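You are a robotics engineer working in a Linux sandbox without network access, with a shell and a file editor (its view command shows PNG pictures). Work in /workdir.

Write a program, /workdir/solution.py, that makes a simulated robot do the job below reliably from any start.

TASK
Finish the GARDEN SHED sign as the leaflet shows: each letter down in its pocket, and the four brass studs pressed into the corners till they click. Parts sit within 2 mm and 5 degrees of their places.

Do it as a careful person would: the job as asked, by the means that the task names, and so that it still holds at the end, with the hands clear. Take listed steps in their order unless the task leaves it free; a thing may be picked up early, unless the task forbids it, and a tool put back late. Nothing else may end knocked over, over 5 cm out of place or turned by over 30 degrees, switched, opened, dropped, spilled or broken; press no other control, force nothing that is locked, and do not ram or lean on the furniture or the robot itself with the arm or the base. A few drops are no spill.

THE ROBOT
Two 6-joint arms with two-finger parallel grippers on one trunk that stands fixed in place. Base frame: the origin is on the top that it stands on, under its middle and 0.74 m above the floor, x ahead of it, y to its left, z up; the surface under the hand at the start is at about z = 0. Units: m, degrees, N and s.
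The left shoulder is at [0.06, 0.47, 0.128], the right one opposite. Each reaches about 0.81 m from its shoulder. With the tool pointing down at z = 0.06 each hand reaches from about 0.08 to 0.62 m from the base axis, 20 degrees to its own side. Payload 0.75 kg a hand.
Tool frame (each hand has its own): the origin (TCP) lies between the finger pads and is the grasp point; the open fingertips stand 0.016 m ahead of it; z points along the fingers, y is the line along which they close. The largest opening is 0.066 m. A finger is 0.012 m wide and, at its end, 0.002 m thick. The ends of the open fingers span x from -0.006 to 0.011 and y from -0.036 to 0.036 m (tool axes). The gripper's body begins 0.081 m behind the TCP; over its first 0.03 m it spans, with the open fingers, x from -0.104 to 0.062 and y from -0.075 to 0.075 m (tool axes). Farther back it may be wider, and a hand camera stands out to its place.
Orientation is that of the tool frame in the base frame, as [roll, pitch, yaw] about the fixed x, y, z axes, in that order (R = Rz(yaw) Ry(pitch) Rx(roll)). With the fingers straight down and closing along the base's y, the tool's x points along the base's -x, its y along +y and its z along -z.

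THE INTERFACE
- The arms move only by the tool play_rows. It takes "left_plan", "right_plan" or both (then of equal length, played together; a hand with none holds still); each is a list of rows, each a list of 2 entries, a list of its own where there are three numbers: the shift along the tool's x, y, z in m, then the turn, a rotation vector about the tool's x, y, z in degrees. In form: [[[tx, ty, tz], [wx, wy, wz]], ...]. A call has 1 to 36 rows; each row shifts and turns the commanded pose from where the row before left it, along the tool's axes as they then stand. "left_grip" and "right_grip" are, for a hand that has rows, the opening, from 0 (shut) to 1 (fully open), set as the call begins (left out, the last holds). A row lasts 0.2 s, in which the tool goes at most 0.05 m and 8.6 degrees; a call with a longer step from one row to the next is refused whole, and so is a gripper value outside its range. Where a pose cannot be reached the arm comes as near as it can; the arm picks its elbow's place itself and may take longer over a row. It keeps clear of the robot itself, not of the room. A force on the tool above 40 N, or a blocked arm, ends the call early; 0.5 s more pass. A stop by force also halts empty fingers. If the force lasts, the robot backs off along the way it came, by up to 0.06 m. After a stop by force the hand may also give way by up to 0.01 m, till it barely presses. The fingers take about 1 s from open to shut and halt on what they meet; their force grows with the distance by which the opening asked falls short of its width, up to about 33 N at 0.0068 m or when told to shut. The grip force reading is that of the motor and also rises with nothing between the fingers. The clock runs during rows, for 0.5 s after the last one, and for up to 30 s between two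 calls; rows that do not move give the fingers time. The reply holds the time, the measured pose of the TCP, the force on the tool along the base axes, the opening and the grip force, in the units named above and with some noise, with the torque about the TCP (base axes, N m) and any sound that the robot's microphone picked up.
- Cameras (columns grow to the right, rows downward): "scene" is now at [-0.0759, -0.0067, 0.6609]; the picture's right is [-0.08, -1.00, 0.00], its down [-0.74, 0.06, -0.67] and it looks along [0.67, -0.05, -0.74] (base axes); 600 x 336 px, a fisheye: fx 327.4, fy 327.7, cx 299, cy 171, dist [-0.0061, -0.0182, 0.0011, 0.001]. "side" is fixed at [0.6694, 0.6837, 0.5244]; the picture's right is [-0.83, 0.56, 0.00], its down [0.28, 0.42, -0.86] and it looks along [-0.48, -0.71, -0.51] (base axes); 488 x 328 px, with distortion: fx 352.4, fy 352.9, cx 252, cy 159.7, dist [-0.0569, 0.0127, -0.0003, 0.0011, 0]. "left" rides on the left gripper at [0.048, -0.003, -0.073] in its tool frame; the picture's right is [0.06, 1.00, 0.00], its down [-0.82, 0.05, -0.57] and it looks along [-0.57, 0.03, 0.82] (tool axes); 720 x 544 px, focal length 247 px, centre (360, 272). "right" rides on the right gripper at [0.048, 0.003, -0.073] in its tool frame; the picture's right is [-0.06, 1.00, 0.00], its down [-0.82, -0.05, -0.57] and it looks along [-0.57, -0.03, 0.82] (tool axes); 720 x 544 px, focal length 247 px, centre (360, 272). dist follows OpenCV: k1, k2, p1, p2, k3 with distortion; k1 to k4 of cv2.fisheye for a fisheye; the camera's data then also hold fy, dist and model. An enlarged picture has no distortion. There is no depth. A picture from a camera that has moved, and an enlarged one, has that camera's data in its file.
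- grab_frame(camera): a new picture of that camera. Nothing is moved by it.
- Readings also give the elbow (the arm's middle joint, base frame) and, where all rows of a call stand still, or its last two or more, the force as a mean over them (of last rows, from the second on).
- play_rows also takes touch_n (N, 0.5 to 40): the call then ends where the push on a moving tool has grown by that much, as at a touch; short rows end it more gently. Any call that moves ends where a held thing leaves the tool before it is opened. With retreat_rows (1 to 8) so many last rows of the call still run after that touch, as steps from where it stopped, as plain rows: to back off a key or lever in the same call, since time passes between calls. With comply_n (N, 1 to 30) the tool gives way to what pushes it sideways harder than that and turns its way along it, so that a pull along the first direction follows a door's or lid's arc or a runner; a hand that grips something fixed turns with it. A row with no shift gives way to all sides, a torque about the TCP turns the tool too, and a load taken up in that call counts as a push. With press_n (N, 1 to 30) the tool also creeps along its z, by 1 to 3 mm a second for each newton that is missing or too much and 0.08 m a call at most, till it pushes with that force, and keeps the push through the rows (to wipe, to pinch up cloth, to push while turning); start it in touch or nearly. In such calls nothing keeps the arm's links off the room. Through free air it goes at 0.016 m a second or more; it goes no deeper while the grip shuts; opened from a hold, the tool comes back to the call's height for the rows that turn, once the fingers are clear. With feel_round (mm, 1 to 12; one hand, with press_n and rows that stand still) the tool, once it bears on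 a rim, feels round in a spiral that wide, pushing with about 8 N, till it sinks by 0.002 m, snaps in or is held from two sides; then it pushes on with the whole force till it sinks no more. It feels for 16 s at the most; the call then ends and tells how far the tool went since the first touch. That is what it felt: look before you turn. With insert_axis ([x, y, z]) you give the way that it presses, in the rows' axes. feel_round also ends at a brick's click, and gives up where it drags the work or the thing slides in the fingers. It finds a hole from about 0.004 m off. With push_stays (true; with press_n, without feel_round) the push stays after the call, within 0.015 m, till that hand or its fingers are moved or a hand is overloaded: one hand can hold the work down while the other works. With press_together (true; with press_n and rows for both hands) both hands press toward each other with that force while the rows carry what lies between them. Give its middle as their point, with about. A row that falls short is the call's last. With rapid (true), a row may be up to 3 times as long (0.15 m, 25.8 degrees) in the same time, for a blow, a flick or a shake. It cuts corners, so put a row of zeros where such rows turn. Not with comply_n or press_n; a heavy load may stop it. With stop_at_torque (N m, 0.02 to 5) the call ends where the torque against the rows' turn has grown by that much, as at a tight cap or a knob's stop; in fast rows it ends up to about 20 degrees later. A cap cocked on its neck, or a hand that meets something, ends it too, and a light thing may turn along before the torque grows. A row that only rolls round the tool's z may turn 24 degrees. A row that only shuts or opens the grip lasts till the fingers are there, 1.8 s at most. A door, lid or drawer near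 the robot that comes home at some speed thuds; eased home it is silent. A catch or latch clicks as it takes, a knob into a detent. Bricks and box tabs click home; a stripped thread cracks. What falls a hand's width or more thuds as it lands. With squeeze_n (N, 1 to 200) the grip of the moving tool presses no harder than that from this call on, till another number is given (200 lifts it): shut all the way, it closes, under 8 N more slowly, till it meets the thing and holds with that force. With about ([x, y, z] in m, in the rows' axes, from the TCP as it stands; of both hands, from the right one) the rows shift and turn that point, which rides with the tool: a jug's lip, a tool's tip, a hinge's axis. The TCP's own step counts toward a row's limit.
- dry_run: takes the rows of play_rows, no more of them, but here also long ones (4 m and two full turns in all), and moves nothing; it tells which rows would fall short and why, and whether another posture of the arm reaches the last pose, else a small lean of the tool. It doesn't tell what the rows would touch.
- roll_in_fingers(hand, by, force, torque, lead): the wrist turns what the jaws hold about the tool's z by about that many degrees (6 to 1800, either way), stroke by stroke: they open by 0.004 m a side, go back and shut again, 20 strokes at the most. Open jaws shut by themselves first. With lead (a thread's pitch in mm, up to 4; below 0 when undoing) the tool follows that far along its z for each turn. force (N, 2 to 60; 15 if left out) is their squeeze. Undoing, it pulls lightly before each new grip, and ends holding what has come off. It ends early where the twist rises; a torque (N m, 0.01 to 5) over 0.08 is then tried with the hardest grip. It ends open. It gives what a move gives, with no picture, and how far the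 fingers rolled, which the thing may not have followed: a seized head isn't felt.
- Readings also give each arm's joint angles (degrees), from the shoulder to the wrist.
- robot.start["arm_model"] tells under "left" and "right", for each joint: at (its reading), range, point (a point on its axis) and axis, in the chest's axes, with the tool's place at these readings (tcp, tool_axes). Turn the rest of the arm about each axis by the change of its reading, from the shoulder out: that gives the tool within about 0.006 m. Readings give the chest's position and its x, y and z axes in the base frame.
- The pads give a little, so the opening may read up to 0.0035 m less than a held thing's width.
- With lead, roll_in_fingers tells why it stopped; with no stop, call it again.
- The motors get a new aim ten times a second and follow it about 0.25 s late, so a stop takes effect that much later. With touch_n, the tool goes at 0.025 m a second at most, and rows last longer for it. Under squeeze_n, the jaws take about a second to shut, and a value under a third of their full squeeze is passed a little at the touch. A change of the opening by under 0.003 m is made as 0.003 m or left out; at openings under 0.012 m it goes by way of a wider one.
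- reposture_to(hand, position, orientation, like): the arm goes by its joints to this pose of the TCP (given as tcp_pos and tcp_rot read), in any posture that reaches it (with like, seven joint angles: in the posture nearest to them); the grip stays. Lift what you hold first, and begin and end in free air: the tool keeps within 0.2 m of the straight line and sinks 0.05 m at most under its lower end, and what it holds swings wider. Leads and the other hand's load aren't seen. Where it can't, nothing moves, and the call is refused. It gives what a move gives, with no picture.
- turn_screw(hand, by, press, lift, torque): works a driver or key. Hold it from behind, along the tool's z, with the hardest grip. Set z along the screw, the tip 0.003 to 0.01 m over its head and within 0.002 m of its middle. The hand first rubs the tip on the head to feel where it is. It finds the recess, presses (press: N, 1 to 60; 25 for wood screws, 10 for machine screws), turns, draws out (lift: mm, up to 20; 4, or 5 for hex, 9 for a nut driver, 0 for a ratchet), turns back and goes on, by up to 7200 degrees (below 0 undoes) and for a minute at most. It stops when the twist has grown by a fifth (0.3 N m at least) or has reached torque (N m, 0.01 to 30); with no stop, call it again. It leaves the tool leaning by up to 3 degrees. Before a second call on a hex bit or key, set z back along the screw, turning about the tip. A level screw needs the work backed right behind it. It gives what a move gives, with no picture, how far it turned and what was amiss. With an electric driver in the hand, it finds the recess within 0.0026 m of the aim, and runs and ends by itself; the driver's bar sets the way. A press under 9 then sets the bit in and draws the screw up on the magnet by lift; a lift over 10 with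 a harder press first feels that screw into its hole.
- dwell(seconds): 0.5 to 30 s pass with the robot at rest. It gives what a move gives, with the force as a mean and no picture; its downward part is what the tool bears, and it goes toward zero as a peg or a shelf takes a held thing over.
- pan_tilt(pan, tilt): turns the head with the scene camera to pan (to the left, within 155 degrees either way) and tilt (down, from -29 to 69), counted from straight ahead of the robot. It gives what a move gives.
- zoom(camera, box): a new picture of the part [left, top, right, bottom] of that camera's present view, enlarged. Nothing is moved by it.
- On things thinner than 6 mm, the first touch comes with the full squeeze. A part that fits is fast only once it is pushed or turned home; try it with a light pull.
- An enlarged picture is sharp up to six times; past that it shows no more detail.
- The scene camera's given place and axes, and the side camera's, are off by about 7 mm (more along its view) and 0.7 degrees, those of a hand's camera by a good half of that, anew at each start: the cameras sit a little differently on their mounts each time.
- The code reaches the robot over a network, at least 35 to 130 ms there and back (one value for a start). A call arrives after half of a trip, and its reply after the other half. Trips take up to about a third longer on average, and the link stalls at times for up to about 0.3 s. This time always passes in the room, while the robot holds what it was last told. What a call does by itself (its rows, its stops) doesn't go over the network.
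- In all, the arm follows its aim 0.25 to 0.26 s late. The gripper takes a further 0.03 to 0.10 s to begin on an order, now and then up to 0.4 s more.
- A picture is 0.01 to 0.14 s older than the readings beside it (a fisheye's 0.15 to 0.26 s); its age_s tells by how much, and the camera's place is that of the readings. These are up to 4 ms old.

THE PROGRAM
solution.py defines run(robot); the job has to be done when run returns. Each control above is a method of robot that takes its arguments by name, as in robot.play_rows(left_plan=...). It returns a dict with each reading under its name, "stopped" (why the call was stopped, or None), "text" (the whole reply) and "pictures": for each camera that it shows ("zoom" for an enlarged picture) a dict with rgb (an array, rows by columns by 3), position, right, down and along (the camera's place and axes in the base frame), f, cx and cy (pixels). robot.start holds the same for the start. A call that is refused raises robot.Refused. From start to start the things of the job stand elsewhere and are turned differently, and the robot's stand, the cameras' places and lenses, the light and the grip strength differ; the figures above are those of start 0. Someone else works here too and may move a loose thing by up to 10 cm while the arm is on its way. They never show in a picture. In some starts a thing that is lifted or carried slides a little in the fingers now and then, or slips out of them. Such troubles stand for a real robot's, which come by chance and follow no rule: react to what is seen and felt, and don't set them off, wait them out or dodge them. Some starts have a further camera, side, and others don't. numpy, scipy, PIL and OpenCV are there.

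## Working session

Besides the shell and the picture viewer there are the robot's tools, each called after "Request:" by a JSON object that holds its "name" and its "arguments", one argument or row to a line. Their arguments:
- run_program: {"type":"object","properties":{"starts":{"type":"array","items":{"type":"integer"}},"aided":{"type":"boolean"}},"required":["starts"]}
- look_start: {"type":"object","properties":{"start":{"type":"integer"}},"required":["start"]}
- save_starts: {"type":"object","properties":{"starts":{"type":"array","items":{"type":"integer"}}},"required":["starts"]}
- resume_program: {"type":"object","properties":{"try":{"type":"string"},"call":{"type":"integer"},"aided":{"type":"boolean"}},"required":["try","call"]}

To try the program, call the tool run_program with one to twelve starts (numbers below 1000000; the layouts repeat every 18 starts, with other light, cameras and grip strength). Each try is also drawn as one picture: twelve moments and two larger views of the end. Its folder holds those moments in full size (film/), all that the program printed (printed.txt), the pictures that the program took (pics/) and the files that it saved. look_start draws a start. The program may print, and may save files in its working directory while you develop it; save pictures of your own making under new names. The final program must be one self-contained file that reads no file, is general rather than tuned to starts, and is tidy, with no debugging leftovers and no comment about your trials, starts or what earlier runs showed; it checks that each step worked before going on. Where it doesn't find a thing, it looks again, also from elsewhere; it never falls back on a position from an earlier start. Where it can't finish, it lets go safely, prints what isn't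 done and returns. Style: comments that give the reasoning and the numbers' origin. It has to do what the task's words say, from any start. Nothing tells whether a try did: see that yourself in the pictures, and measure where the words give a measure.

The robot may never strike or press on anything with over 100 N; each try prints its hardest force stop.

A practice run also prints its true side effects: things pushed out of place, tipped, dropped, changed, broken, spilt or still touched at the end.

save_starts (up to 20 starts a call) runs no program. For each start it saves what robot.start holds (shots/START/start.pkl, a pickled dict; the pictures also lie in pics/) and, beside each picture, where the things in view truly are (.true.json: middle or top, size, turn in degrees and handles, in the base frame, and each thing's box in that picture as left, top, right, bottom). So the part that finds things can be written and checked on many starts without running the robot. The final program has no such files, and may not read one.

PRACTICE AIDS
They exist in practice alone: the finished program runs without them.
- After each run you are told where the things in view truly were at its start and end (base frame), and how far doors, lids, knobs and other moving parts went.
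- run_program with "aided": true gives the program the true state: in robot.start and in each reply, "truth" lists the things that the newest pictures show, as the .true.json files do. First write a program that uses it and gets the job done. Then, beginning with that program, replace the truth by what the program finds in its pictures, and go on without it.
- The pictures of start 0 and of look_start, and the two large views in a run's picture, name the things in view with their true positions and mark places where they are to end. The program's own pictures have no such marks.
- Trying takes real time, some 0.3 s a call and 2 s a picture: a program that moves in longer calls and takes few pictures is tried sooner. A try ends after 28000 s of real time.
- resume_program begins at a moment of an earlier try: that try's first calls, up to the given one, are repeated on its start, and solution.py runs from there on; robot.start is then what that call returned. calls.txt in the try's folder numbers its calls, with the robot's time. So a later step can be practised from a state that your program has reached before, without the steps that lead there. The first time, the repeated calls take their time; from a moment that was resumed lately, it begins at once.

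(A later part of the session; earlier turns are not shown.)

```bash
cd /workdir; cat src/a_base.py src/b_shapes.py src/c_vision.py
```

```text
"""Finish the GARDEN SHED sign: ten letters into their pockets, then four studs into the corners.

Lengths are in mm and angles in degrees throughout; poses are 4x4 matrices.
"""
import re

import cv2
import numpy as np
from scipy.optimize import least_squares
from scipy.spatial.transform import Rotation

X, Y, Z = 0, 1, 2


class Trouble(Exception):
    """A step did not work; the job looks again and tries anew."""


# ---------------------------------------------------------------- geometry

def turn(axis, degrees):
    """Pose(s) turned about a coordinate axis."""
    a = np.radians(degrees)
    i, j = (axis + 1) % 3, (axis + 2) % 3
    pose = np.zeros(np.shape(a) + (4, 4)) + np.eye(4)
    pose[..., i, i] = pose[..., j, j] = np.cos(a)
    pose[..., j, i] = np.sin(a)
    pose[..., i, j] = -np.sin(a)
    return pose


def shift(x=0.0, y=0.0, z=0.0):
    pose = np.eye(4)
    pose[:3, 3] = x, y, z
    return pose


def frame(axes, origin):
    pose = shift(*origin)
    pose[:3, :3] = axes
    return pose


inv = np.linalg.inv


def carry(pose, points):
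    """Points of a frame, given in the frame that holds its pose."""
    return np.asarray(points) @ pose[:3, :3].T + pose[:3, 3]


def nudge(pose, step):
    """The pose shifted by step[:3] and turned about its own origin by step[3:], in outer axes."""
    spin = Rotation.from_rotvec(step[3:], degrees=True).as_matrix()
    return frame(spin @ pose[:3, :3], pose[:3, 3] + step[:3])


def gap(start, end):
    """The step that nudges start onto end."""
    spin = Rotation.from_matrix(end[:3, :3] @ start[:3, :3].T).as_rotvec(degrees=True)
    return np.r_[end[:3, 3] - start[:3, 3], spin]


def length(vectors):
    return np.linalg.norm(vectors, axis=-1)


def unit(vectors):
    return vectors / (length(vectors)[..., None] + 1e-12)


def tilt_of(pose):
    """Angle of a frame's z axis from straight up."""
    return np.degrees(np.arccos(np.clip(pose[..., 2, 2], -1, 1)))


def heading(vector):
    return np.degrees(np.arctan2(vector[..., 1], vector[..., 0]))


def aligned(start, end):
    """The smallest turn that takes one direction into another."""
    axis = np.cross(start, end)
    angle = np.arctan2(length(axis), np.dot(start, end))
    return frame(Rotation.from_rotvec(unit(axis + [1e-9, 0, 0]) * angle).as_matrix(), (0, 0, 0))


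# Tool pointing down and closing along the base's y.
DOWN = turn(Y, 180)


# ---------------------------------------------------------------- shapes

def cap_triangles(loops):
    """Triangles that fill flat outlines (holes included), cut into strips at every corner's y."""
    a = np.vstack(loops)
    b = np.vstack([np.roll(loop, -1, 0) for loop in loops])
    levels = np.unique(a[:, Y].round(6))
    triangles = []
    for low, high in zip(levels, levels[1:]):
        cut = (a[:, Y] - (low + high) / 2) * (b[:, Y] - (low + high) / 2) < 0
        slope = (b - a)[cut] / (b - a)[cut, Y, None]
        p, q = (a[cut] + slope * (y - a[cut, Y, None]) for y in (low, high))
        order = np.argsort(p[:, X] + q[:, X])
        for i, j in zip(order[::2], order[1::2]):
            triangles += [(p[i], p[j], q[j]), (p[i], q[j], q[i])]
    return np.array(triangles)


def along(starts, ends, spacing):
    """Evenly spread points on line pieces, with the index of the piece of each."""
    counts = np.diff(np.round(np.cumsum(length(ends - starts)) / spacing), prepend=0).astype(int)
    index = np.repeat(np.arange(len(counts)), counts)
    share = np.concatenate([(np.arange(n) + 0.5) / max(n, 1) for n in counts])
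    return starts[index] + share[:, None] * (ends - starts)[index], index


class Solid:
    """A body made of walls between level rings; each wall is an array [ring, corner, xyz].

    Rings run anticlockwise (clockwise round a hole) and are listed from the bottom up.
    """

    def __init__(self, walls, spacing):
        walls = [np.asarray(wall, float) for wall in walls]
        triangles = [cap_triangles([wall[end] for wall in walls]) for end in (0, -1)]
        lines = []
        for wall in walls:
            ahead = np.roll(wall, -1, 1)
            normal = unit(np.cross(ahead[1:] - wall[:-1], wall[1:] - ahead[:-1]))
            up = np.zeros_like(wall[:1]) + [0, 0, 1]
            capped = np.concatenate([-up, normal, up])
            lines += [(wall, ahead, capped[:-1], capped[1:]),
                      (wall[:-1], wall[1:], np.roll(normal, 1, 1), normal)]
            triangles += [np.stack([wall[:-1], ahead[:-1], ahead[1:]], 2).reshape(-1, 3, 3),
                          np.stack([wall[:-1], ahead[1:], wall[1:]], 2).reshape(-1, 3, 3)]
        starts, ends, one, other = (np.vstack([line[k].reshape(-1, 3) for line in lines]) for k in range(4))
        self.points, index = along(starts, ends, spacing)
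        self.tangents = unit(ends - starts)[index]
        self.faces = np.stack([one, other])[:, index]
        # A fold of over 40 degrees shows as an edge even where it is not on the outline.
        self.sharp = (one * other).sum(1)[index] < np.cos(np.radians(40))
        triangles = np.vstack(triangles)
        sides = triangles[:, 1:] - triangles[:, :1]
        self.triangles = triangles[length(np.cross(sides[:, 0], sides[:, 1])) > 1e-6]
        self.corners = np.vstack([wall.reshape(-1, 3) for wall in walls])
        self.radius = length(self.corners).max()
        self.middle = (self.corners.max(0) + self.corners.min(0)) / 2
        self.half = np.ptp(self.corners, axis=0) / 2

    def hides(self, points, eye):
        """Which points lie behind the body as seen from the eye (all in the body's frame)."""
        rays = self.triangles - eye
        rays = rays[np.linalg.det(rays) < -1e-3] if len(rays) > 200 else rays[abs(np.linalg.det(rays)) > 1e-3]
        shares = inv(rays.transpose(0, 2, 1)) @ (points - eye).T
        beyond = 1 + 0.2 / length(points - eye)
        return ((shares.min(1) > 1e-7) & (shares.sum(1) > beyond)).any(0)

    def edges(self, eye):
        """Points and directions of the edges seen from the eye, and their colour cues (none)."""
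        front = ((eye - self.points) * self.faces).sum(2) > 0
        seen = np.flatnonzero((front[0] != front[1]) | (self.sharp & front[0]))
        seen = seen[~self.hides(self.points[seen], eye)]
        return self.points[seen], self.tangents[seen], np.zeros((len(seen), 3))


def prism(loops, bottom, top, spacing):
    return Solid([[np.c_[loop, np.full(len(loop), z)] for z in (bottom, top)] for loop in loops], spacing)


def circle(radius, corners=24):
    a = np.arange(corners) * 2 * np.pi / corners
    return radius * np.c_[np.cos(a), np.sin(a)]


def rectangle(half_x, half_y):
    return np.array([(-1, -1), (1, -1), (1, 1), (-1, 1)]) * [half_x, half_y]


def block(half_x, half_y, bottom, top):
    return prism([rectangle(half_x, half_y)], bottom, top, 6.0)


def clearance(points, placed, far=40.0, table=True):
    """Distance of points, up to far, from the table and from the boxes round placed solids."""
    flat = np.ascontiguousarray(points.reshape(-1, 3).T)
    room = np.minimum(flat[Z], far) if table else np.full(flat.shape[1], float(far))
    low, high = flat.min(1), flat.max(1)
    for solid, pose in placed:
        middle, extent = carry(pose, solid.middle), abs(pose[:3, :3]) @ solid.half + far
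        if (middle + extent > low).all() and (middle - extent < high).all():
            near = np.flatnonzero(flat[Z] < middle[Z] + extent[Z])
            for axis in (X, Y):
                near = near[abs(flat[axis, near] - middle[axis]) < extent[axis]]
            out = abs(pose[:3, :3].T @ (flat[:, near] - middle[:, None])) - solid.half[:, None]
            room[near] = np.minimum(room[near], np.linalg.norm(out.clip(0), axis=0) + np.minimum(out.max(0), 0))
    return room.reshape(points.shape[:-1])


def underside(name, pose):
    """How far a part turned like this reaches below its origin."""
    return -(pose[..., 2, :3] @ SHAPES[name].corners.T).min(-1)


def standing(name, pose, seat):
    """How far each corner of a part is from where it would be at a seat, in the seat's axes."""
    return carry(inv(seat) @ pose, SHAPES[name].corners) - SHAPES[name].corners


# Letters are 34 x 46 x 18 with strokes 9 wide; outlines as measured in close pictures.
OUTLINES = {
    'A': [[(0, 0), (9, 0), (9, 13), (25, 13), (25, 0), (34, 0), (34, 36), (24, 46), (10, 46), (0, 36)],
          [(9, 22), (9, 33), (13, 37), (21, 37), (25, 33), (25, 22)]],
    'D': [[(0, 0), (24, 0), (34, 10), (34, 36), (24, 46), (0, 46)],
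          [(9, 9), (9, 37), (21, 37), (25, 33), (25, 13), (21, 9)]],
    'E': [[(0, 0), (34, 0), (34, 9), (9, 9), (9, 18.5), (27, 18.5), (27, 27.5), (9, 27.5), (9, 37),
           (34, 37), (34, 46), (0, 46)]],
    'G': [[(7, 0), (27, 0), (34, 7), (34, 26), (17, 26), (17, 18), (25, 18), (25, 9), (9, 9), (9, 37),
           (34, 37), (34, 42), (30, 46), (7, 46), (0, 39), (0, 7)]],
    'H': [[(0, 0), (9, 0), (9, 18.5), (25, 18.5), (25, 0), (34, 0), (34, 46), (25, 46), (25, 27.5),
           (9, 27.5), (9, 46), (0, 46)]],
    'N': [[(0, 0), (9, 0), (9, 29), (25, 0), (34, 0), (34, 46), (25, 46), (25, 17), (9, 46), (0, 46)]],
    'R': [[(0, 0), (9, 0), (9, 17), (16, 17), (24, 0), (34, 0), (26, 18), (34, 24), (34, 39), (27, 46), (0, 46)],
          [(9, 26), (9, 37), (25, 37), (25, 26)]],
    'S': [[(4, 0), (27, 0), (34, 7), (34, 22), (28.5, 27.5), (9, 27.5), (9, 37), (34, 37), (34, 42), (30, 46),
           (7, 46), (0, 39), (0, 24), (5.5, 18.5), (25, 18.5), (25, 9), (0, 9), (0, 4)]],
}
OUTLINES = {name: [np.subtract(loop, (17.0, 23.0)) for loop in loops] for name, loops in OUTLINES.items()}
# Half turns after which a letter is the same, and those after which it shows its back but looks the same.
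SAME = {name: turn(Z, np.array([0, 180] if name in 'HNS' else [0])) for name in OUTLINES}
FLIPS = {'A': turn(Y, 180), 'H': turn(Y, 180), 'D': turn(X, 180), 'E': turn(X, 180)}
LOOKALIKES = {name: [*same, *(same @ FLIPS[name] if name in FLIPS else [])] for name, same in SAME.items()}
SAME['stud'] = turn(Z, np.arange(0, 360, 10))

# The stud as (radius, height) from the tip of its peg to the top of its dome; its origin is
# the middle of the head's straight part, where the fingers take it.
STUD_PROFILE = [(3, -10.5), (4, -9.5), (4, -4), (9, -4), (9, 3.9), (8.15, 5.8), (6.25, 7.2), (3, 8)]

SHAPES = {name: prism(loops, -9, 9, 2.0) for name, loops in OUTLINES.items()}
SHAPES['stud'] = Solid([[np.c_[circle(r, 32), np.full(32, z)] for r, z in STUD_PROFILE]], 1.0)
BOARD = block(130, 80, -17, 0)

# The plaque's origin is the middle of its top face; x runs along the text, y up the sign.
PLAQUE_TOP, BOARD_TOP = 27.0, 17.0
POCKET_DEPTH, POCKET_PLAY = 7.0, 0.35
POCKETS = [(name, shift(43 * (i - (len(word) - 1) / 2), y))
           for word, y in (('GARDEN', 24), ('SHED', -48)) for i, name in enumerate(word)]
HOLES = [shift(x, y) for y in (52, -74) for x in (-148, 148)]
HOLE_RADIUS = 4.25


class Plaque(Solid):
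    """Known by the borders between its green face and what is redder: pockets, holes, gold line."""

    def __init__(self):
        arch = [(90 * np.cos(a), 72 + 22 * np.sin(a)) for a in np.linspace(0, np.pi, 9)]
        outline = np.array([(-168, -94), (168, -94), (168, 72), *arch, (-168, 72)])
        super().__init__([[np.c_[outline, np.full(len(outline), z)] for z in (-PLAQUE_TOP, 0)]], 4.0)
        lines = []  # start, end, spacing, outward offset; the green lies to the right
        for name, place in POCKETS:
            for loop in OUTLINES[name]:
                lines.append((loop + place[:2, 3], np.roll(loop, -1, 0) + place[:2, 3], 3.0, POCKET_PLAY))
        for place in HOLES:
            loop = circle(HOLE_RADIUS + 0.03) + place[:2, 3]
            lines.append((loop, np.roll(loop, -1, 0), 1.0, 0))
        # The gold line runs 4.0 to 5.9 in from the rim; only its straight stretches are used.
        a = np.array([(-161, -94), (168, -87), (161, 72), (-95, 72), (-168, 65)], float)
        b = np.array([(161, -94), (168, 65), (95, 72), (-161, 72), (-168, -87)], float)
        lines += [(a, b, 3.0, -4.0), (b, a, 3.0, 5.9)]
        marks, directions = [], []
        for starts, ends, spacing, offset in lines:
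            points, index = along(starts, ends, spacing)
            tangents = unit(ends - starts)[index]
            marks.append(points + offset * tangents[:, ::-1] * [1, -1])
            directions.append(tangents)
        self.marks, self.directions = (np.pad(np.vstack(v), ((0, 0), (0, 1))) for v in (marks, directions))

    def edges(self, eye):
        return self.marks, self.directions, np.zeros_like(self.marks) + [-2.0, 2.0, 0]


PLAQUE = Plaque()
# Its body and its arch, as things to keep clear of.
PLAQUE_BLOCKS = [(block(168, 83, -PLAQUE_TOP, 0), shift(y=-11)), (block(80, 11, -PLAQUE_TOP, 0), shift(y=83))]
# Where each part ends, in the plaque's frame, and how deep it is in by then.
PLACES = ([(name, place @ shift(z=9 - POCKET_DEPTH)) for name, place in POCKETS]
          + [('stud', place @ shift(z=4)) for place in HOLES])
STUDS = [k for k, (name, _) in enumerate(PLACES) if name == 'stud']
DEPTHS = {name: POCKET_DEPTH for name in OUTLINES} | {'stud': 6.5}


def finger(side, rings, spacing):
    """One finger (side +1 or -1) from rings of (z, x from, x to, inner y, outer y), fingers shut."""
    wall = [[(x0, y0, z), (x1, y0, z), (x1, y1, z), (x0, y1, z)] for z, x0, x1, y0, y1 in rings]
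    return Solid([np.array(wall)[:, ::side] * [1, side, 1]], spacing)


# Fingers in the tool frame, measured in the hand cameras' pictures: the wedge at the end exactly,
# the whole finger with 1 mm to spare, as something that hides what lies behind it.
TIP_Z, TIP_X = 16.0, 3.3
TIP_RINGS = [(-20, -14.65, 15.35, 3.6, 18.1), (TIP_Z, -1.7, 8.3, 0, 1.5)]
FINGER_RINGS = [(-70, -34, 34, 6, 30), (-44, -24.5, 33, 5, 30), (-36, -21.5, 19.5, 4.4, 26.5),
                (TIP_Z + 1, -2.2, 9, -0.8, 2)]
TIPS = {side: finger(side, TIP_RINGS, 1.0) for side in (1, -1)}
FINGERS = {side: finger(side, FINGER_RINGS, 4.0) for side in (1, -1)}
WIDEST = 66.0


def jaws(shapes, opening, tool=np.eye(4)):
    return [(solid, tool @ shift(y=side * opening / 2)) for side, solid in shapes.items()]


# ---------------------------------------------------------------- fitting shapes to pictures

# Relative changes of red, green and blue -> brightness and two colour differences. Colour counts
# double, because shadows change the brightness alone.
CONTRAST = np.array([[1 / 3, 2, 0], [1 / 3, -2, 2], [1 / 3, 0, -2]], np.float32)
# Relative change per pixel at which an edge counts half; about three times the pictures' grain.
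FAINT = 0.03
# A shape that is truly there finds 0.7 to 0.95 of its edges in a picture, a wrong one about 0.5.
GOOD = 0.6


def camera_pose(picture):
    axes = np.array([picture['right'], picture['down'], picture['along']]).T
    return frame(Rotation.from_matrix(axes).as_matrix(), 1000 * np.array(picture['position']))


class View:
    """A pinhole picture with the pose of its camera (x right, y down, z along the view)."""

    def __init__(self, picture, pose, grey=None):
        self.grey = grey
        self.rgb = np.asarray(picture['rgb'], np.float32)
        self.size = np.array(self.rgb.shape[1::-1])
        self.f = float(picture['f'])
        self.centre = np.array([picture['cx'], picture['cy']]) - 0.5
        self.pose = pose
        self.levels = {}

    @property
    def eye(self):
        return self.pose[:3, 3]

    def local(self, points):
        return (np.asarray(points) - self.eye) @ self.pose[:3, :3]

    def project(self, points):
        v = self.local(points)
        return self.f * v[..., :2] / np.maximum(v[..., 2:], 1.0) + self.centre

    def shows(self, points, margin=4):
        uv = self.project(points)
        return (self.local(points)[..., Z] > 20) & ((uv > margin) & (uv < self.size - 1 - margin)).all(-1)

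    def scale(self, point):
        """Pixels per mm at a point."""
        return self.f / max(self.local(point)[Z], 20.0)

    def point_at(self, pixels, height):
        """Where pixels' rays meet a level plane."""
        rays = (pixels - self.centre) / self.f @ self.pose[:3, :2].T + self.pose[:3, 2]
        return self.eye + rays * (height - self.eye[Z]) / np.minimum(rays[..., 2:], -1e-3)

    def colours_at(self, points, hidden=()):
        """The colours at those of some points that the picture shows."""
        u, v = self.project(points[self.shows(points)]).astype(int).T
        return self.rgb[v, u][shadow(self, hidden)[v, u] == 0]

    def tints(self):
        """Brightness, redness and yellowness of each pixel, against the table's grey."""
        if 'tints' not in self.levels:
            logs = np.log((cv2.GaussianBlur(self.rgb, (0, 0), 0.9) + 8) / (self.grey + 8))
            self.levels['tints'] = (logs @ CONTRAST * [1, 0.5, 0.5]).astype(np.float32)
        return self.levels['tints']

    def slopes(self, level):
        """Relative change of each colour along the columns and rows, at 1 / 2**level size."""
        if level not in self.levels:
            image = self.rgb
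            for _ in range(level):
                image = cv2.pyrDown(image)
            base = cv2.GaussianBlur(image, (0, 0), 5) + 12
            image = cv2.GaussianBlur(image, (0, 0), 0.7)
            self.levels[level] = [cv2.Sobel(image, -1, *order, scale=1 / 8) / base for order in ((1, 0), (0, 1))]
        return self.levels[level]

    def strength(self, pixels, normals, cues, level):
        """How strong an edge with these normals is at pixels [point, try, uv].

        A point with a cue answers only to that change of colour along its normal.
        """
        where = (pixels / 2 ** level).astype(np.float32)
        du, dv = (cv2.remap(slope, where, None, cv2.INTER_LINEAR) for slope in self.slopes(level))
        nu, nv = normals.astype(np.float32).T[:, :, None, None]
        across, lengthwise = du * nu + dv * nv, dv * nu - du * nv
        cued = (across * cues[:, None].astype(np.float32)).sum(2)
        plain = length(across @ CONTRAST)
        return np.maximum(np.where(cues.any(1)[:, None], cued, plain) - 0.6 * length(lengthwise @ CONTRAST), 0)


def paint(mask, triangles, value):
    for triangle in np.round(16 * np.clip(triangles, -1e4, 1e4)).astype(np.int32):
        cv2.fillConvexPoly(mask, triangle, value, shift=4)
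    return mask


def shadow(view, placed):
    """Mask of the pixels that placed solids cover."""
    mask = np.zeros(view.rgb.shape[:2], np.uint8)
    for solid, pose in placed:
        triangles = carry(pose, solid.triangles)
        paint(mask, view.project(triangles[(view.local(triangles)[..., Z] > 5).all(1)]), 1)
    return mask


def mosaic(tiles, pose):
    """One view made of enlarged pictures that were all taken from the same pose."""
    f = max(tile['f'] for tile in tiles)
    corners = np.array([(np.array([(0, 0), tile['rgb'].shape[1::-1]]) - (tile['cx'], tile['cy'])) * f / tile['f']
                        for tile in tiles])
    centre = -corners[:, 0].min(0)
    width, height = (corners[:, 1].max(0) + centre).astype(int)
    rgb = np.zeros((height, width, 3), np.uint8)
    for tile, corner in zip(tiles, corners[:, 0]):
        k = f / tile['f']
        cv2.warpAffine(np.ascontiguousarray(tile['rgb'], np.uint8), np.c_[k * np.eye(2), corner + centre + (k - 1) / 2],
                       (width, height), rgb, cv2.INTER_LINEAR, cv2.BORDER_TRANSPARENT)
    return View({'rgb': rgb, 'f': f, 'cx': centre[0], 'cy': centre[1]}, pose)


class Outline:
    """The edges that a group of solids shows in one view, kept in the group's frame."""

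    def __init__(self, view, pieces, pose, blockers=(), most=500):
        eye = carry(inv(pose), view.eye)
        found = []
        for solid, place in pieces:
            points, tangents, cues = solid.edges(carry(inv(place), eye))
            found.append((carry(place, points), tangents @ place[:3, :3].T, cues))
        points, tangents, cues = (np.vstack(part) for part in zip(*found))
        world = carry(pose, points)
        keep = np.flatnonzero(view.shows(world))
        others = [(solid, pose @ place) for solid, place in pieces] if len(pieces) > 1 else []
        for solid, place in [*blockers, *others]:
            rays = unit(world[keep] - view.eye)
            near = length(np.cross(rays, place[:3, 3] - view.eye)) < solid.radius
            if near.any():
                back = inv(place)
                near[near] = solid.hides(carry(back, world[keep[near]]), carry(back, view.eye))
                keep = keep[~near]
        self.share = len(keep) / max(len(points), 1)
        keep = keep[np.linspace(0, len(keep) - 1, min(most, len(keep))).astype(int)]
        self.view, self.points, self.tangents, self.cues = view, points[keep], tangents[keep], cues[keep]

    def __len__(self):
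        return len(self.points)

    def drawn(self, pose):
        """World points, their pixels and the picture normals (to the right of the tangents)."""
        world = carry(pose, self.points)
        pixels = self.view.project(world)
        run = unit(self.view.project(world + 0.1 * self.tangents @ pose[:3, :3].T) - pixels)
        return world, pixels, run[:, ::-1] * [-1, 1]

    def measure(self, pose, spread):
        """Per point: pixels to the picture's edge nearby, trust in it (0..1), and its Jacobian."""
        view = self.view
        world, pixels, normals = self.drawn(pose)
        level = int(np.clip(np.log2(spread / 1.2), 0, 3))
        reach = int(2.5 * spread / 2 ** level) + 2
        steps = np.arange(-reach, reach + 1.0) * 2 ** level
        s = view.strength(pixels[:, None] + steps[:, None] * normals[:, None], normals, self.cues, level)
        before, middle, after = s[:, :-2], s[:, 1:-1], s[:, 2:]
        peak = (middle > before) & (middle >= after)
        offsets = steps[1:-1] + 2 ** level * peak * 0.5 * (after - before) / np.maximum(2 * middle - before - after, 1e-9)
        weights = peak * middle ** 2 / (middle ** 2 + FAINT ** 2) * np.exp(-0.5 * (offsets / spread) ** 2)
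        total = weights.sum(1)
        push = np.c_[view.f * normals, -((pixels - view.centre) * normals).sum(1)]
        push = push / view.local(world)[:, 2:] @ view.pose[:3, :3].T
        jacobian = np.c_[push, np.radians(np.cross(world - pose[:3, 3], push))]
        return (weights * offsets).sum(1) / (total + 1e-9), np.minimum(total, 1), jacobian


class Fit:
    """Pose at which a group of solids lies best on the edges of some views.

    pieces: (solid, pose in the group's frame); blockers: (solid, world pose) that may hide them;
    doubt: how far the guess may be off along and about the world's axes; slack: how far (mm) the
    edges may be from where they are drawn at first.
    """

    def __init__(self, views, pieces, guess, doubt, slack, blockers=(), start=None):
        self.pose = guess if start is None else start
        prior = np.diag(1 / np.square(doubt, dtype=float)) if np.ndim(doubt) == 1 else inv(doubt)
        self.score, self.count, self.share, self.cover = 0.0, 0, 0.0, inv(prior)
        scales = [view.scale(self.pose[:3, 3]) if pieces[0][0].radius < 100 else
                  view.f / abs(view.eye[Z] - self.pose[2, 3]) for view in views]
        while True:
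            outlines = [Outline(view, pieces, self.pose, blockers) for view in views]
            used = [(o, max(slack * k, 0.9)) for o, k in zip(outlines, scales) if len(o) > 5]
            if not used:
                return
            for _ in range(3):
                normal, pull, trusts = prior.copy(), prior @ gap(self.pose, guess), []
                for outline, spread in used:
                    offsets, trust, jacobian = outline.measure(self.pose, spread)
                    # Neighbouring points err together, so about four of them count as one.
                    weighted = jacobian.T * (trust / (trust + 0.2) / (4 * spread ** 2))
                    normal += weighted @ jacobian
                    pull += weighted @ offsets
                    trusts.append(trust)
                self.pose = nudge(self.pose, np.linalg.solve(normal, pull))
            if slack <= 0.25 or slack * max(scales) <= 0.9:
                break
            slack = max(slack * 0.6, 0.25)
        self.outlines, self.trusts = [o for o, _ in used], trusts
        trust = np.concatenate(trusts)
        self.score, self.count, self.cover = trust.mean(), len(trust), inv(normal)
        self.share = max(o.share for o in outlines)


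def slide(view, pieces, guess, reach, blockers=(), grain=1.5):
    """The guess moved across the view, by up to reach, to where its edges find most support."""
    outline = Outline(view, pieces, guess, blockers, most=150)
    if len(outline) < 6:
        return guess, 0.0
    world, pixels, normals = outline.drawn(guess)
    scale = view.scale(world.mean(0))
    level = int(np.clip(np.round(np.log2(grain * scale / 1.5)), 0, 3))
    steps = np.arange(-reach, reach + 0.01, max(grain, reach / 20))
    moves = np.stack(np.meshgrid(steps, steps), -1).reshape(-1, 2)
    moves = moves[length(moves) <= reach + 0.01]
    nearness = view.f / view.local(world)[:, Z]
    s = view.strength(pixels[:, None] + moves * nearness[:, None, None], normals, outline.cues, level)
    support = (s / (s + 2 * FAINT)).mean(0) * (1 - 0.15 * (length(moves) / reach) ** 2)
    best = support.argmax()
    return shift(*view.pose[:3, :2] @ moves[best]) @ guess, support[best]
```

```bash
cd /workdir; cat src/d_recognise.py src/e_scene.py
```

```text
# ---------------------------------------------------------------- telling what a thing is

# Each stuff as ranges of brightness, redness (red over green) and yellowness (green over blue),
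# all as logarithms relative to the table's grey, so that light and colour cast drop out.
STUFFS = {
    'cream': [(-0.9, 9), (-0.04, 0.19), (0.09, 0.35)],
    'paper': [(0.1, 9), (-0.03, 0.12), (0.03, 0.2)],
    'wood': [(-1.2, 9), (0.13, 0.4), (0.33, 0.62)],
    'brass': [(-2.2, 9), (0.05, 0.7), (0.72, 9)],
    'green': [(-2, 9), (-9, -0.1), (0.08, 9)],
    'blue': [(-2, 9), (-9, -0.12), (-9, -0.08)],
}


def stuff(view, name):
    """Mask of the pixels that have a stuff's colour."""
    low, high = np.array(STUFFS[name]).T
    mask = cv2.inRange(view.tints(), low, high) > 0
    # Where the picture is burnt out it shows no tint any more. That happens to pale things, and
    # to flat brass that mirrors the lamp, which keeps only a seam of its colour.
    bright, red, yellow = np.moveaxis(view.tints(), 2, 0)
    burnt = (bright > np.where(view.rgb[..., 0] > 226, 0.17, 0.3)) & (red < 0.12)
    if name in ('cream', 'paper'):
        mask |= burnt & (yellow < 0.3)
    elif name == 'brass':
        mask |= burnt & (cv2.dilate(mask.astype(np.uint8), disc(4 * view.f / view.eye[Z])) > 0)
    return mask.astype(np.uint8)


def disc(radius):
    return cv2.getStructuringElement(cv2.MORPH_ELLIPSE, (2 * int(radius) + 1,) * 2)


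class Gallery:
    """Small drawings of every letter from 200 directions (14 degrees apart), to match a view with.

    A drawing has three layers: the silhouette, and the edges as the cosine and sine of twice their
    direction, so that edges which cross cancel and edges which run together add up.
    """
    CELL, CELLS, PLAY = 2.5, 28, 3

    def __init__(self):
        height = np.linspace(-1, 1, 200)
        around = np.arange(200) * np.pi * (3 - 5 ** 0.5)
        directions = np.c_[np.sqrt(1 - height ** 2)[:, None] * np.c_[np.cos(around), np.sin(around)], height]
        self.turns = [aligned(direction, [0, 0, -1]) for direction in directions]
        drawings = np.array([self.draw(SHAPES[name], spin) for name in OUTLINES for spin in self.turns])
        self.drawings = unit(drawings.reshape(len(drawings), -1))

    def draw(self, solid, spin):
        size = int(self.CELL * self.CELLS)
        points, tangents, _ = solid.edges(-1e4 * spin[2, :3])
        u, v = np.round(carry(spin, points)[:, :2] + (size - 1) / 2).astype(int).T
        run = carry(spin, tangents) @ [1, 1j, 0]
        edges = np.zeros((size, size), complex)
        np.add.at(edges, (v, u), 2 * run ** 2 / (abs(run) + 1e-6))
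        fill = paint(np.zeros((size, size), np.float32), carry(spin, solid.triangles)[..., :2] + (size - 1) / 2, 1)
        layers = np.dstack([0.35 * (fill - cv2.GaussianBlur(fill, (0, 0), 4)), edges.real, edges.imag])
        return cv2.resize(cv2.GaussianBlur(layers.astype(np.float32), (0, 0), 1.2), (self.CELLS,) * 2,
                          interpolation=cv2.INTER_AREA)

    def guesses(self, view, point, cream):
        """For each letter its likeliest poses near a point, as (match, name, pose), best first."""
        # Look straight at the point, 1 mm to a pixel.
        ray = view.local(point)
        aim = aligned([0, 0, 1], unit(ray))
        mm = np.arange(-50, 50.5)
        grid = np.dstack([*np.meshgrid(mm, mm), np.zeros((101, 101))])
        pixels = view.project(point + grid @ (view.pose @ aim)[:3, :3].T).astype(np.float32)
        image = cv2.GaussianBlur(np.dstack([view.rgb, cream.astype(np.float32)]), (0, 0), 0.35 * view.scale(point))
        patch = cv2.remap(image, pixels, None, cv2.INTER_LINEAR, borderMode=cv2.BORDER_REPLICATE)
        logs = np.log(patch[..., :3] + 12) @ CONTRAST
        slopes = cv2.Sobel(logs, -1, 1, 0, scale=1 / 8) + 1j * cv2.Sobel(logs, -1, 0, 1, scale=1 / 8)
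        edges = -(slopes ** 2).sum(2)
        edges *= (cv2.dilate(patch[..., 3], disc(2)) + 0.2) / (abs(edges) + (2 * FAINT) ** 2)
        layers = cv2.GaussianBlur(np.dstack([2 * patch[..., 3], edges.real, edges.imag]).astype(np.float32), (0, 0), 1.2)

        size = self.CELLS + 2 * self.PLAY
        moves = np.argwhere(disc(self.PLAY))
        rolls = np.arange(0, 360, 10)
        windows = []
        for roll in rolls:
            axes = self.CELL * turn(Z, roll)[:2, :2]
            turned = cv2.warpAffine(layers, np.c_[axes, 50 - axes.sum(1) * (size - 1) / 2], (size, size),
                                    flags=cv2.INTER_LINEAR | cv2.WARP_INVERSE_MAP)
            turned[..., 1:] = turned[..., 1:] @ turn(Z, 2 * roll)[:2, :2]
            windows += [turned[v:v + self.CELLS, u:u + self.CELLS].ravel() for u, v in moves]
        matches = (self.drawings @ np.array(windows).T).reshape(len(OUTLINES), len(self.turns), len(rolls), -1)
        found = []
        for name, match in zip(OUTLINES, matches):
            best = match.max(2)
            kept = []
            for way, roll in zip(*np.unravel_index(np.argsort(-best, None)[:150], best.shape)):
                move = self.CELL * (moves[match[way, roll].argmax()] - self.PLAY)
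                pose = view.pose @ shift(*ray) @ aim @ turn(Z, rolls[roll]) @ shift(*move) @ self.turns[way]
                if len(kept) < 4 and all(length(gap(other, pose @ same)[3:]) > 25
                                         for other in kept for same in LOOKALIKES[name]):
                    kept.append(pose)
                    found.append((best[way, roll], name, pose))
        return sorted(found, key=lambda guess: -guess[0])


def alone(name):
    return [(SHAPES[name], np.eye(4))]


def colour_of(view, name):
    """Mask of a part's colour, without the thin seams where two other colours blend."""
    return cv2.morphologyEx(stuff(view, 'brass' if name == 'stud' else 'cream'), cv2.MORPH_OPEN, disc(2))


def merit(view, name, fit, colour):
    """How well a fit explains a view: edges found against edges missed, and outline against colour."""
    inside = shadow(view, [(SHAPES[name], fit.pose)])
    rim = cv2.dilate(inside, disc(4 * view.scale(fit.pose[:3, 3]))) - inside
    # Brass mirrors its surroundings along its outline, so colour that is missing there says little.
    wrong = (rim & colour).sum() + (inside > colour).sum() * (0.3 if name == 'stud' else 1)
    return (fit.score - 0.6) * fit.count / 100 - 2 * wrong / max(inside.sum(), 1)


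def which_letter(gallery, view, point, names, blockers, colour):
    """Fits of the named letters near a point, as (merit, name, fit), best first."""
    guesses = [guess for guess in gallery.guesses(view, point, colour) if guess[1] in names]
    fits = [(name, Fit([view], alone(name), pose, [6, 6, 6, 12, 12, 12], 2.5, blockers))
            for match, name, pose in guesses[:12] if match >= 0.7 * guesses[0][0]]
    return sorted(((merit(view, name, fit, colour), name, fit) for name, fit in fits), key=lambda found: -found[0])


# A stud comes to rest upright, on its dome, on peg and rim (48 degrees by its profile) or on its side.
STUD_RESTS = [np.eye(4), turn(Y, 180)] + [turn(Z, way) @ turn(Y, tilt) for tilt in (48, 90) for way in range(0, 360, 30)]


def stud_fits(view, point, blockers):
    """For each way that a stud rests, its fit near a point and that fit's merit."""
    colour = colour_of(view, 'stud')
    found = []
    for rest in STUD_RESTS:
        guess = shift(*point) @ rest
        start = slide(view, alone('stud'), guess, 3.5, blockers, grain=0.7)[0]
        fit = Fit([view], alone('stud'), guess, [4, 4, 4, 1, 1, 15], 0.8, blockers, start)
        found.append((merit(view, 'stud', fit, colour), fit))
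    return found


# ---------------------------------------------------------------- what lies where

# The stretch of the table that the arms can work on, as a chart with 2 mm cells.
CELL = 2.0
CHART = np.dstack(np.meshgrid(np.arange(50, 680, CELL), np.arange(-620, 504, CELL), indexing='ij'))
# The mast of the head camera with its foot, and the arms' pedestals.
ROBOT = [(block(95, 75, 0, 700), shift(-85))] + [(block(95, 95, 0, 170), shift(60, y)) for y in (470, -470)]


def chart(view, mask, height):
    """A view's mask laid out on the table, as if all in it were at one height."""
    points = np.dstack([CHART, np.full(CHART.shape[:2], height)])
    return cv2.remap(mask, view.project(points).astype(np.float32), None, cv2.INTER_NEAREST) * view.shows(points)


def patches(view, name, height, least):
    """The chart's points in each patch of a stuff that is over least mm² large, largest first."""
    mask = cv2.morphologyEx(chart(view, stuff(view, name), height), cv2.MORPH_OPEN, disc(1))
    count, labels, stats, _ = cv2.connectedComponentsWithStats(cv2.morphologyEx(mask, cv2.MORPH_CLOSE, disc(2)))
    areas = stats[:, cv2.CC_STAT_AREA] * CELL ** 2
    return [CHART[labels == k] for k in sorted(range(1, count), key=lambda k: -areas[k]) if areas[k] > least]


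def footprint(points, height):
    """Pose (x along the longer side) and half sizes of the smallest rectangle round points."""
    (x, y), sides, angle = cv2.minAreaRect(points.astype(np.float32))
    return shift(x, y, height) @ turn(Z, angle + 90 * (sides[0] < sides[1])), np.sort(sides)[::-1] / 2


def blobs(view, mask, height, width, least):
    """Points where a mask is dense over about this width, densest first."""
    density = cv2.GaussianBlur(chart(view, mask, height).astype(np.float32), (0, 0), width / 4 / CELL)
    peaks = (density > least) & (density >= cv2.dilate(density, disc(width / 2 / CELL)))
    points = []
    for point in CHART[peaks][np.argsort(-density[peaks])]:
        if all(length(point - other[:2]) > width / 2 for other in points):
            points.append(np.r_[point, height])
    return points


def levelled(pose, height=None):
    """The pose laid level, with its heading kept."""
    x, y, z = pose[:3, 3]
    return shift(x, y, z if height is None else height) @ turn(Z, heading(pose[:3, 0]))


class Part:
    """A loose letter or stud; it is sure once it is beyond doubt what it is and how it lies."""

    def __init__(self, name, pose, sure=False):
        self.name, self.pose, self.sure = name, pose, sure

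    @property
    def point(self):
        return self.pose[:3, 3]


class Scene:
    """The things on the table, as last seen."""

    def __init__(self, robot):
        self.robot = robot
        self.gallery = Gallery()
        self.eye = None  # pose of the head camera
        self.plaque = None
        self.boards, self.bystanders = [], []
        self.parts = []
        self.filled, self.clicked = set(), set()  # indices of PLACES

    def seated(self, but=None):
        """The parts in the plaque, in its frame."""
        return [(SHAPES[PLACES[k][0]], PLACES[k][1]) for k in self.filled if k != but]

    def supports(self):
        return self.boards + [(solid, self.plaque @ place) for solid, place in PLAQUE_BLOCKS + self.seated()]

    def loose(self, but=None):
        return [(SHAPES[part.name], part.pose) for part in self.parts if part is not but]

    def solids(self, but=None):
        return self.supports() + self.loose(but) + self.bystanders + ROBOT

    def wanted(self):
        return [name for k, (name, _) in enumerate(PLACES) if k not in self.filled]

    def done(self, k):
        return k in self.filled and (k in self.clicked or PLACES[k][0] != 'stud')

    def socket(self, name, pose):
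        """The empty place that a part at this pose has sunk into, and its seat there (or None)."""
        for k, (other, place) in enumerate(PLACES):
            for seat in place @ SAME[name] if other == name and k not in self.filled else ():
                off = gap(self.plaque @ seat, pose)
                if length(off[:2]) < 3 and off[Z] < 4.5 and length(off[3:]) < 12:
                    return k, seat

    def covering(self, places):
        """The loose parts that lie in the way of one of some places."""
        points = np.vstack([carry(self.plaque @ PLACES[k][1], SHAPES[PLACES[k][0]].points) for k in places])
        return [part for part in self.parts if clearance(points, [(SHAPES[part.name], part.pose)], table=False).min() < 4]

    def bare(self, room, but=None):
        """Points of the table with this much room all round."""
        points = np.array([(x, y, 0) for x in range(100, 550, 15) for y in range(-390, 391, 15)])
        return points[clearance(points + [0, 0, 8], self.solids(but), room, table=False) >= room]

    def overview(self):
        """Enlarged pictures of the head camera, joined into one view of the whole chart."""
        if self.eye is None:
            # From here the head's picture reaches from the robot's foot to the leaflet.
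            self.robot.pan_tilt(pan=0, tilt=56)
        whole = self.robot.grab_frame(camera='scene')['pictures']['scene']
        size = np.array(whole['rgb'].shape[1::-1])
        tiles = []
        for y in (340, -340, 0):
            # In a fisheye the distance from the picture's centre goes with the angle off its axis.
            ray = carry(inv(camera_pose(whole)), [290, y, 0])
            middle = [whole['cx'], whole['cy']] + whole['f'] * unit(ray[:2]) * np.arctan2(length(ray[:2]), ray[Z])
            half = whole['f'] * np.array([0.25, 0.31])
            box = np.r_[np.maximum(middle - half, 0), np.minimum(middle + half, size)].round()
            tiles.append(self.robot.zoom(camera='scene', box=box.tolist())['pictures']['zoom'])
        return mosaic(tiles, camera_pose(whole) if self.eye is None else self.eye)

    def survey(self, view):
        """Bring everything up to date from the head camera's view."""
        view.grey = np.median(view.colours_at(np.array([(x, y, 0) for x in (100, 130) for y in range(-320, 321, 20)])), 0)
        self.find_plaque(view)
        self.find_furniture(view)
        # An empty place shows over 0.6 of the plaque's green and wood, a filled one under 0.25.
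        plain = stuff(view, 'green') | stuff(view, 'wood')
        masks = [shadow(view, [(SHAPES[name], self.plaque @ place)]) for name, place in PLACES]
        taken = {k for k, mask in enumerate(masks) if (mask & plain).sum() <= 0.42 * mask.sum()}
        self.filled &= taken
        self.parts = [part for part in self.parts if part.name == 'stud' or self.still_there(view, part)]
        self.find_parts(view)
        for k in taken - self.filled:
            if not self.covering([k]):
                self.parts.append(Part(PLACES[k][0], self.plaque @ PLACES[k][1]))

    def find_plaque(self, view):
        green = patches(view, 'green', PLAQUE_TOP, 15000)
        if not green:
            raise Trouble('the plaque is not in sight')
        pieces = [(PLAQUE, np.eye(4))] + self.seated()
        rough = footprint(green[0], PLAQUE_TOP)[0]
        tilt = 2 if self.eye is None else 0.1
        fits = [Fit([view], pieces, guess, [15, 15, 8 * tilt, tilt, tilt, 3], 3.5,
                    start=slide(view, pieces, guess, 22, grain=2)[0])
                for guess in rough @ turn(Z, np.array([0, -2.5, 2.5, 180, 177.5, 182.5]))]
        best = max(fits, key=lambda fit: fit.score)
        if best.score < 0.5:
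            raise Trouble('the plaque is not plain to see')
        self.plaque = levelled(best.pose, PLAQUE_TOP)
        if self.eye is None:
            # The camera's given pose is a little off; the plaque lies level at a known height.
            self.eye = view.pose = self.plaque @ inv(best.pose) @ view.pose

    def find_furniture(self, view):
        self.boards, self.bystanders = [], []
        for points in patches(view, 'wood', BOARD_TOP, 15000):
            guess = footprint(points, BOARD_TOP)[0]
            fit = Fit([view], [(BOARD, np.eye(4))], guess, [8, 8, 0.01, 0.01, 0.01, 2], 6, self.loose())
            self.boards.append((BOARD, fit.pose))
        for points in patches(view, 'blue', 15, 2000):
            # Cloth, with folds up to 30 high; strips follow its outline better than one box.
            for strip in np.array_split(points, 8):
                self.bystanders.append((block(*np.ptp(strip, axis=0) / 2 + 1, 0, 30),
                                        shift(*(strip.min(0) + strip.max(0)) / 2)))
        for points in patches(view, 'paper', 0, 12000)[:1]:
            # The leaflet, 420 wide and 330 tall, leans back by 36 degrees from its foot.
            foot = np.median([points[points[:, Y] == y, X].min() for y in np.unique(points[:, Y])])
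            middle = np.percentile(points[abs(points[:, X] - foot - 25) < 15, Y], [2, 98]).mean()
            self.bystanders.append((block(6, 215, -5, 335), shift(foot, middle) @ turn(Y, 36)))

    def blockers(self, but=None):
        """What may hide a loose part."""
        return self.supports() + self.loose(but)

    def still_there(self, view, part):
        fit = Fit([view], alone(part.name), part.pose, [4, 4, 1, 2, 2, 3], 2.5, self.blockers(part))
        return fit.score > GOOD and length(gap(part.pose, fit.pose)) < 6

    def rest(self, name, pose, eye):
        """A pose moved along the line of sight to where the part touches what it lies on."""
        steps = unit(pose[:3, 3] - eye) * np.arange(-35, 35, 0.25)[:, None]
        points = carry(pose, SHAPES[name].points) + steps[:, None]
        misfit = abs(clearance(points, self.supports()).min(1)) + 0.04 * length(steps)
        if tilt_of(pose) > 15:
            # What leans or stands most likely has its foot on the table.
            misfit += np.minimum(abs(points[..., Z].min(1)), 3)
        return shift(*steps[misfit.argmin()]) @ pose

    def letter_from(self, view, name, fit):
        """The pose of a fitted letter: on its support, and with its front the likelier way."""
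        pose = fit.pose
        if name in FLIPS:
            # A letter that stands on its side has slid off a board and turned its front away from it.
            away = unit(np.diff([clearance(carry(pose, [[0, 0, z]]) * [1, 1, 0] + [0, 0, 8], self.boards, 80, False)[0]
                                 for z in (-9, 9)]))[0]
            if pose[2, 2] + 0.15 * away < 0:
                pose = pose @ FLIPS[name]
        if self.socket(name, pose):
            return pose
        return self.rest(name, levelled(pose) if tilt_of(pose) < 7 else pose, view.eye)

    def strangers(self, view, name, hidden=(), but=None):
        """Where a view shows a part's colour that no known thing accounts for."""
        known = self.loose(but) + [(solid, self.plaque @ place) for solid, place in self.seated()] + self.bystanders
        margin = 4 * view.f / view.eye[Z]
        colour = colour_of(view, name) & (1 - cv2.dilate(shadow(view, [*known, *hidden]), disc(margin)))
        return blobs(view, colour, 12, 18, 0.42) if name == 'stud' else blobs(view, colour, 24, 44, 0.3)

    def find_parts(self, view, hidden=()):
        """Add the parts in a view that aren't known yet."""
        names = set(self.wanted()) - {'stud'}
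        tried = []
        while names:
            # Letters that lie close together make one blob; each one found uncovers the next.
            points = [point for point in self.strangers(view, 'A', hidden)
                      if all(length(point - other) > 8 for other in tried)]
            if not points or len(tried) > 24:
                break
            tried.append(points[0])
            found = which_letter(self.gallery, view, points[0], names, [*self.blockers(), *hidden], colour_of(view, 'A'))
            if found and found[0][2].score > 0.45:
                best, name, fit = found[0]
                pose = self.letter_from(view, name, fit)
                rival = max([other[0] for other in found if other[1] != name], default=-9)
                # Only a letter that lies flat on the table or a board is taken on trust from afar.
                flat = tilt_of(pose) < 1 and pose[Z, 3] < BOARD_TOP + 11 and not self.socket(name, pose)
                if all(length(part.point - pose[:3, 3]) > 17 for part in self.parts):
                    self.parts.append(Part(name, pose, flat and fit.score > GOOD and best > rival + 0.15))
        self.parts += [Part('stud', shift(*point)) for point in self.strangers(view, 'stud', hidden)]
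```

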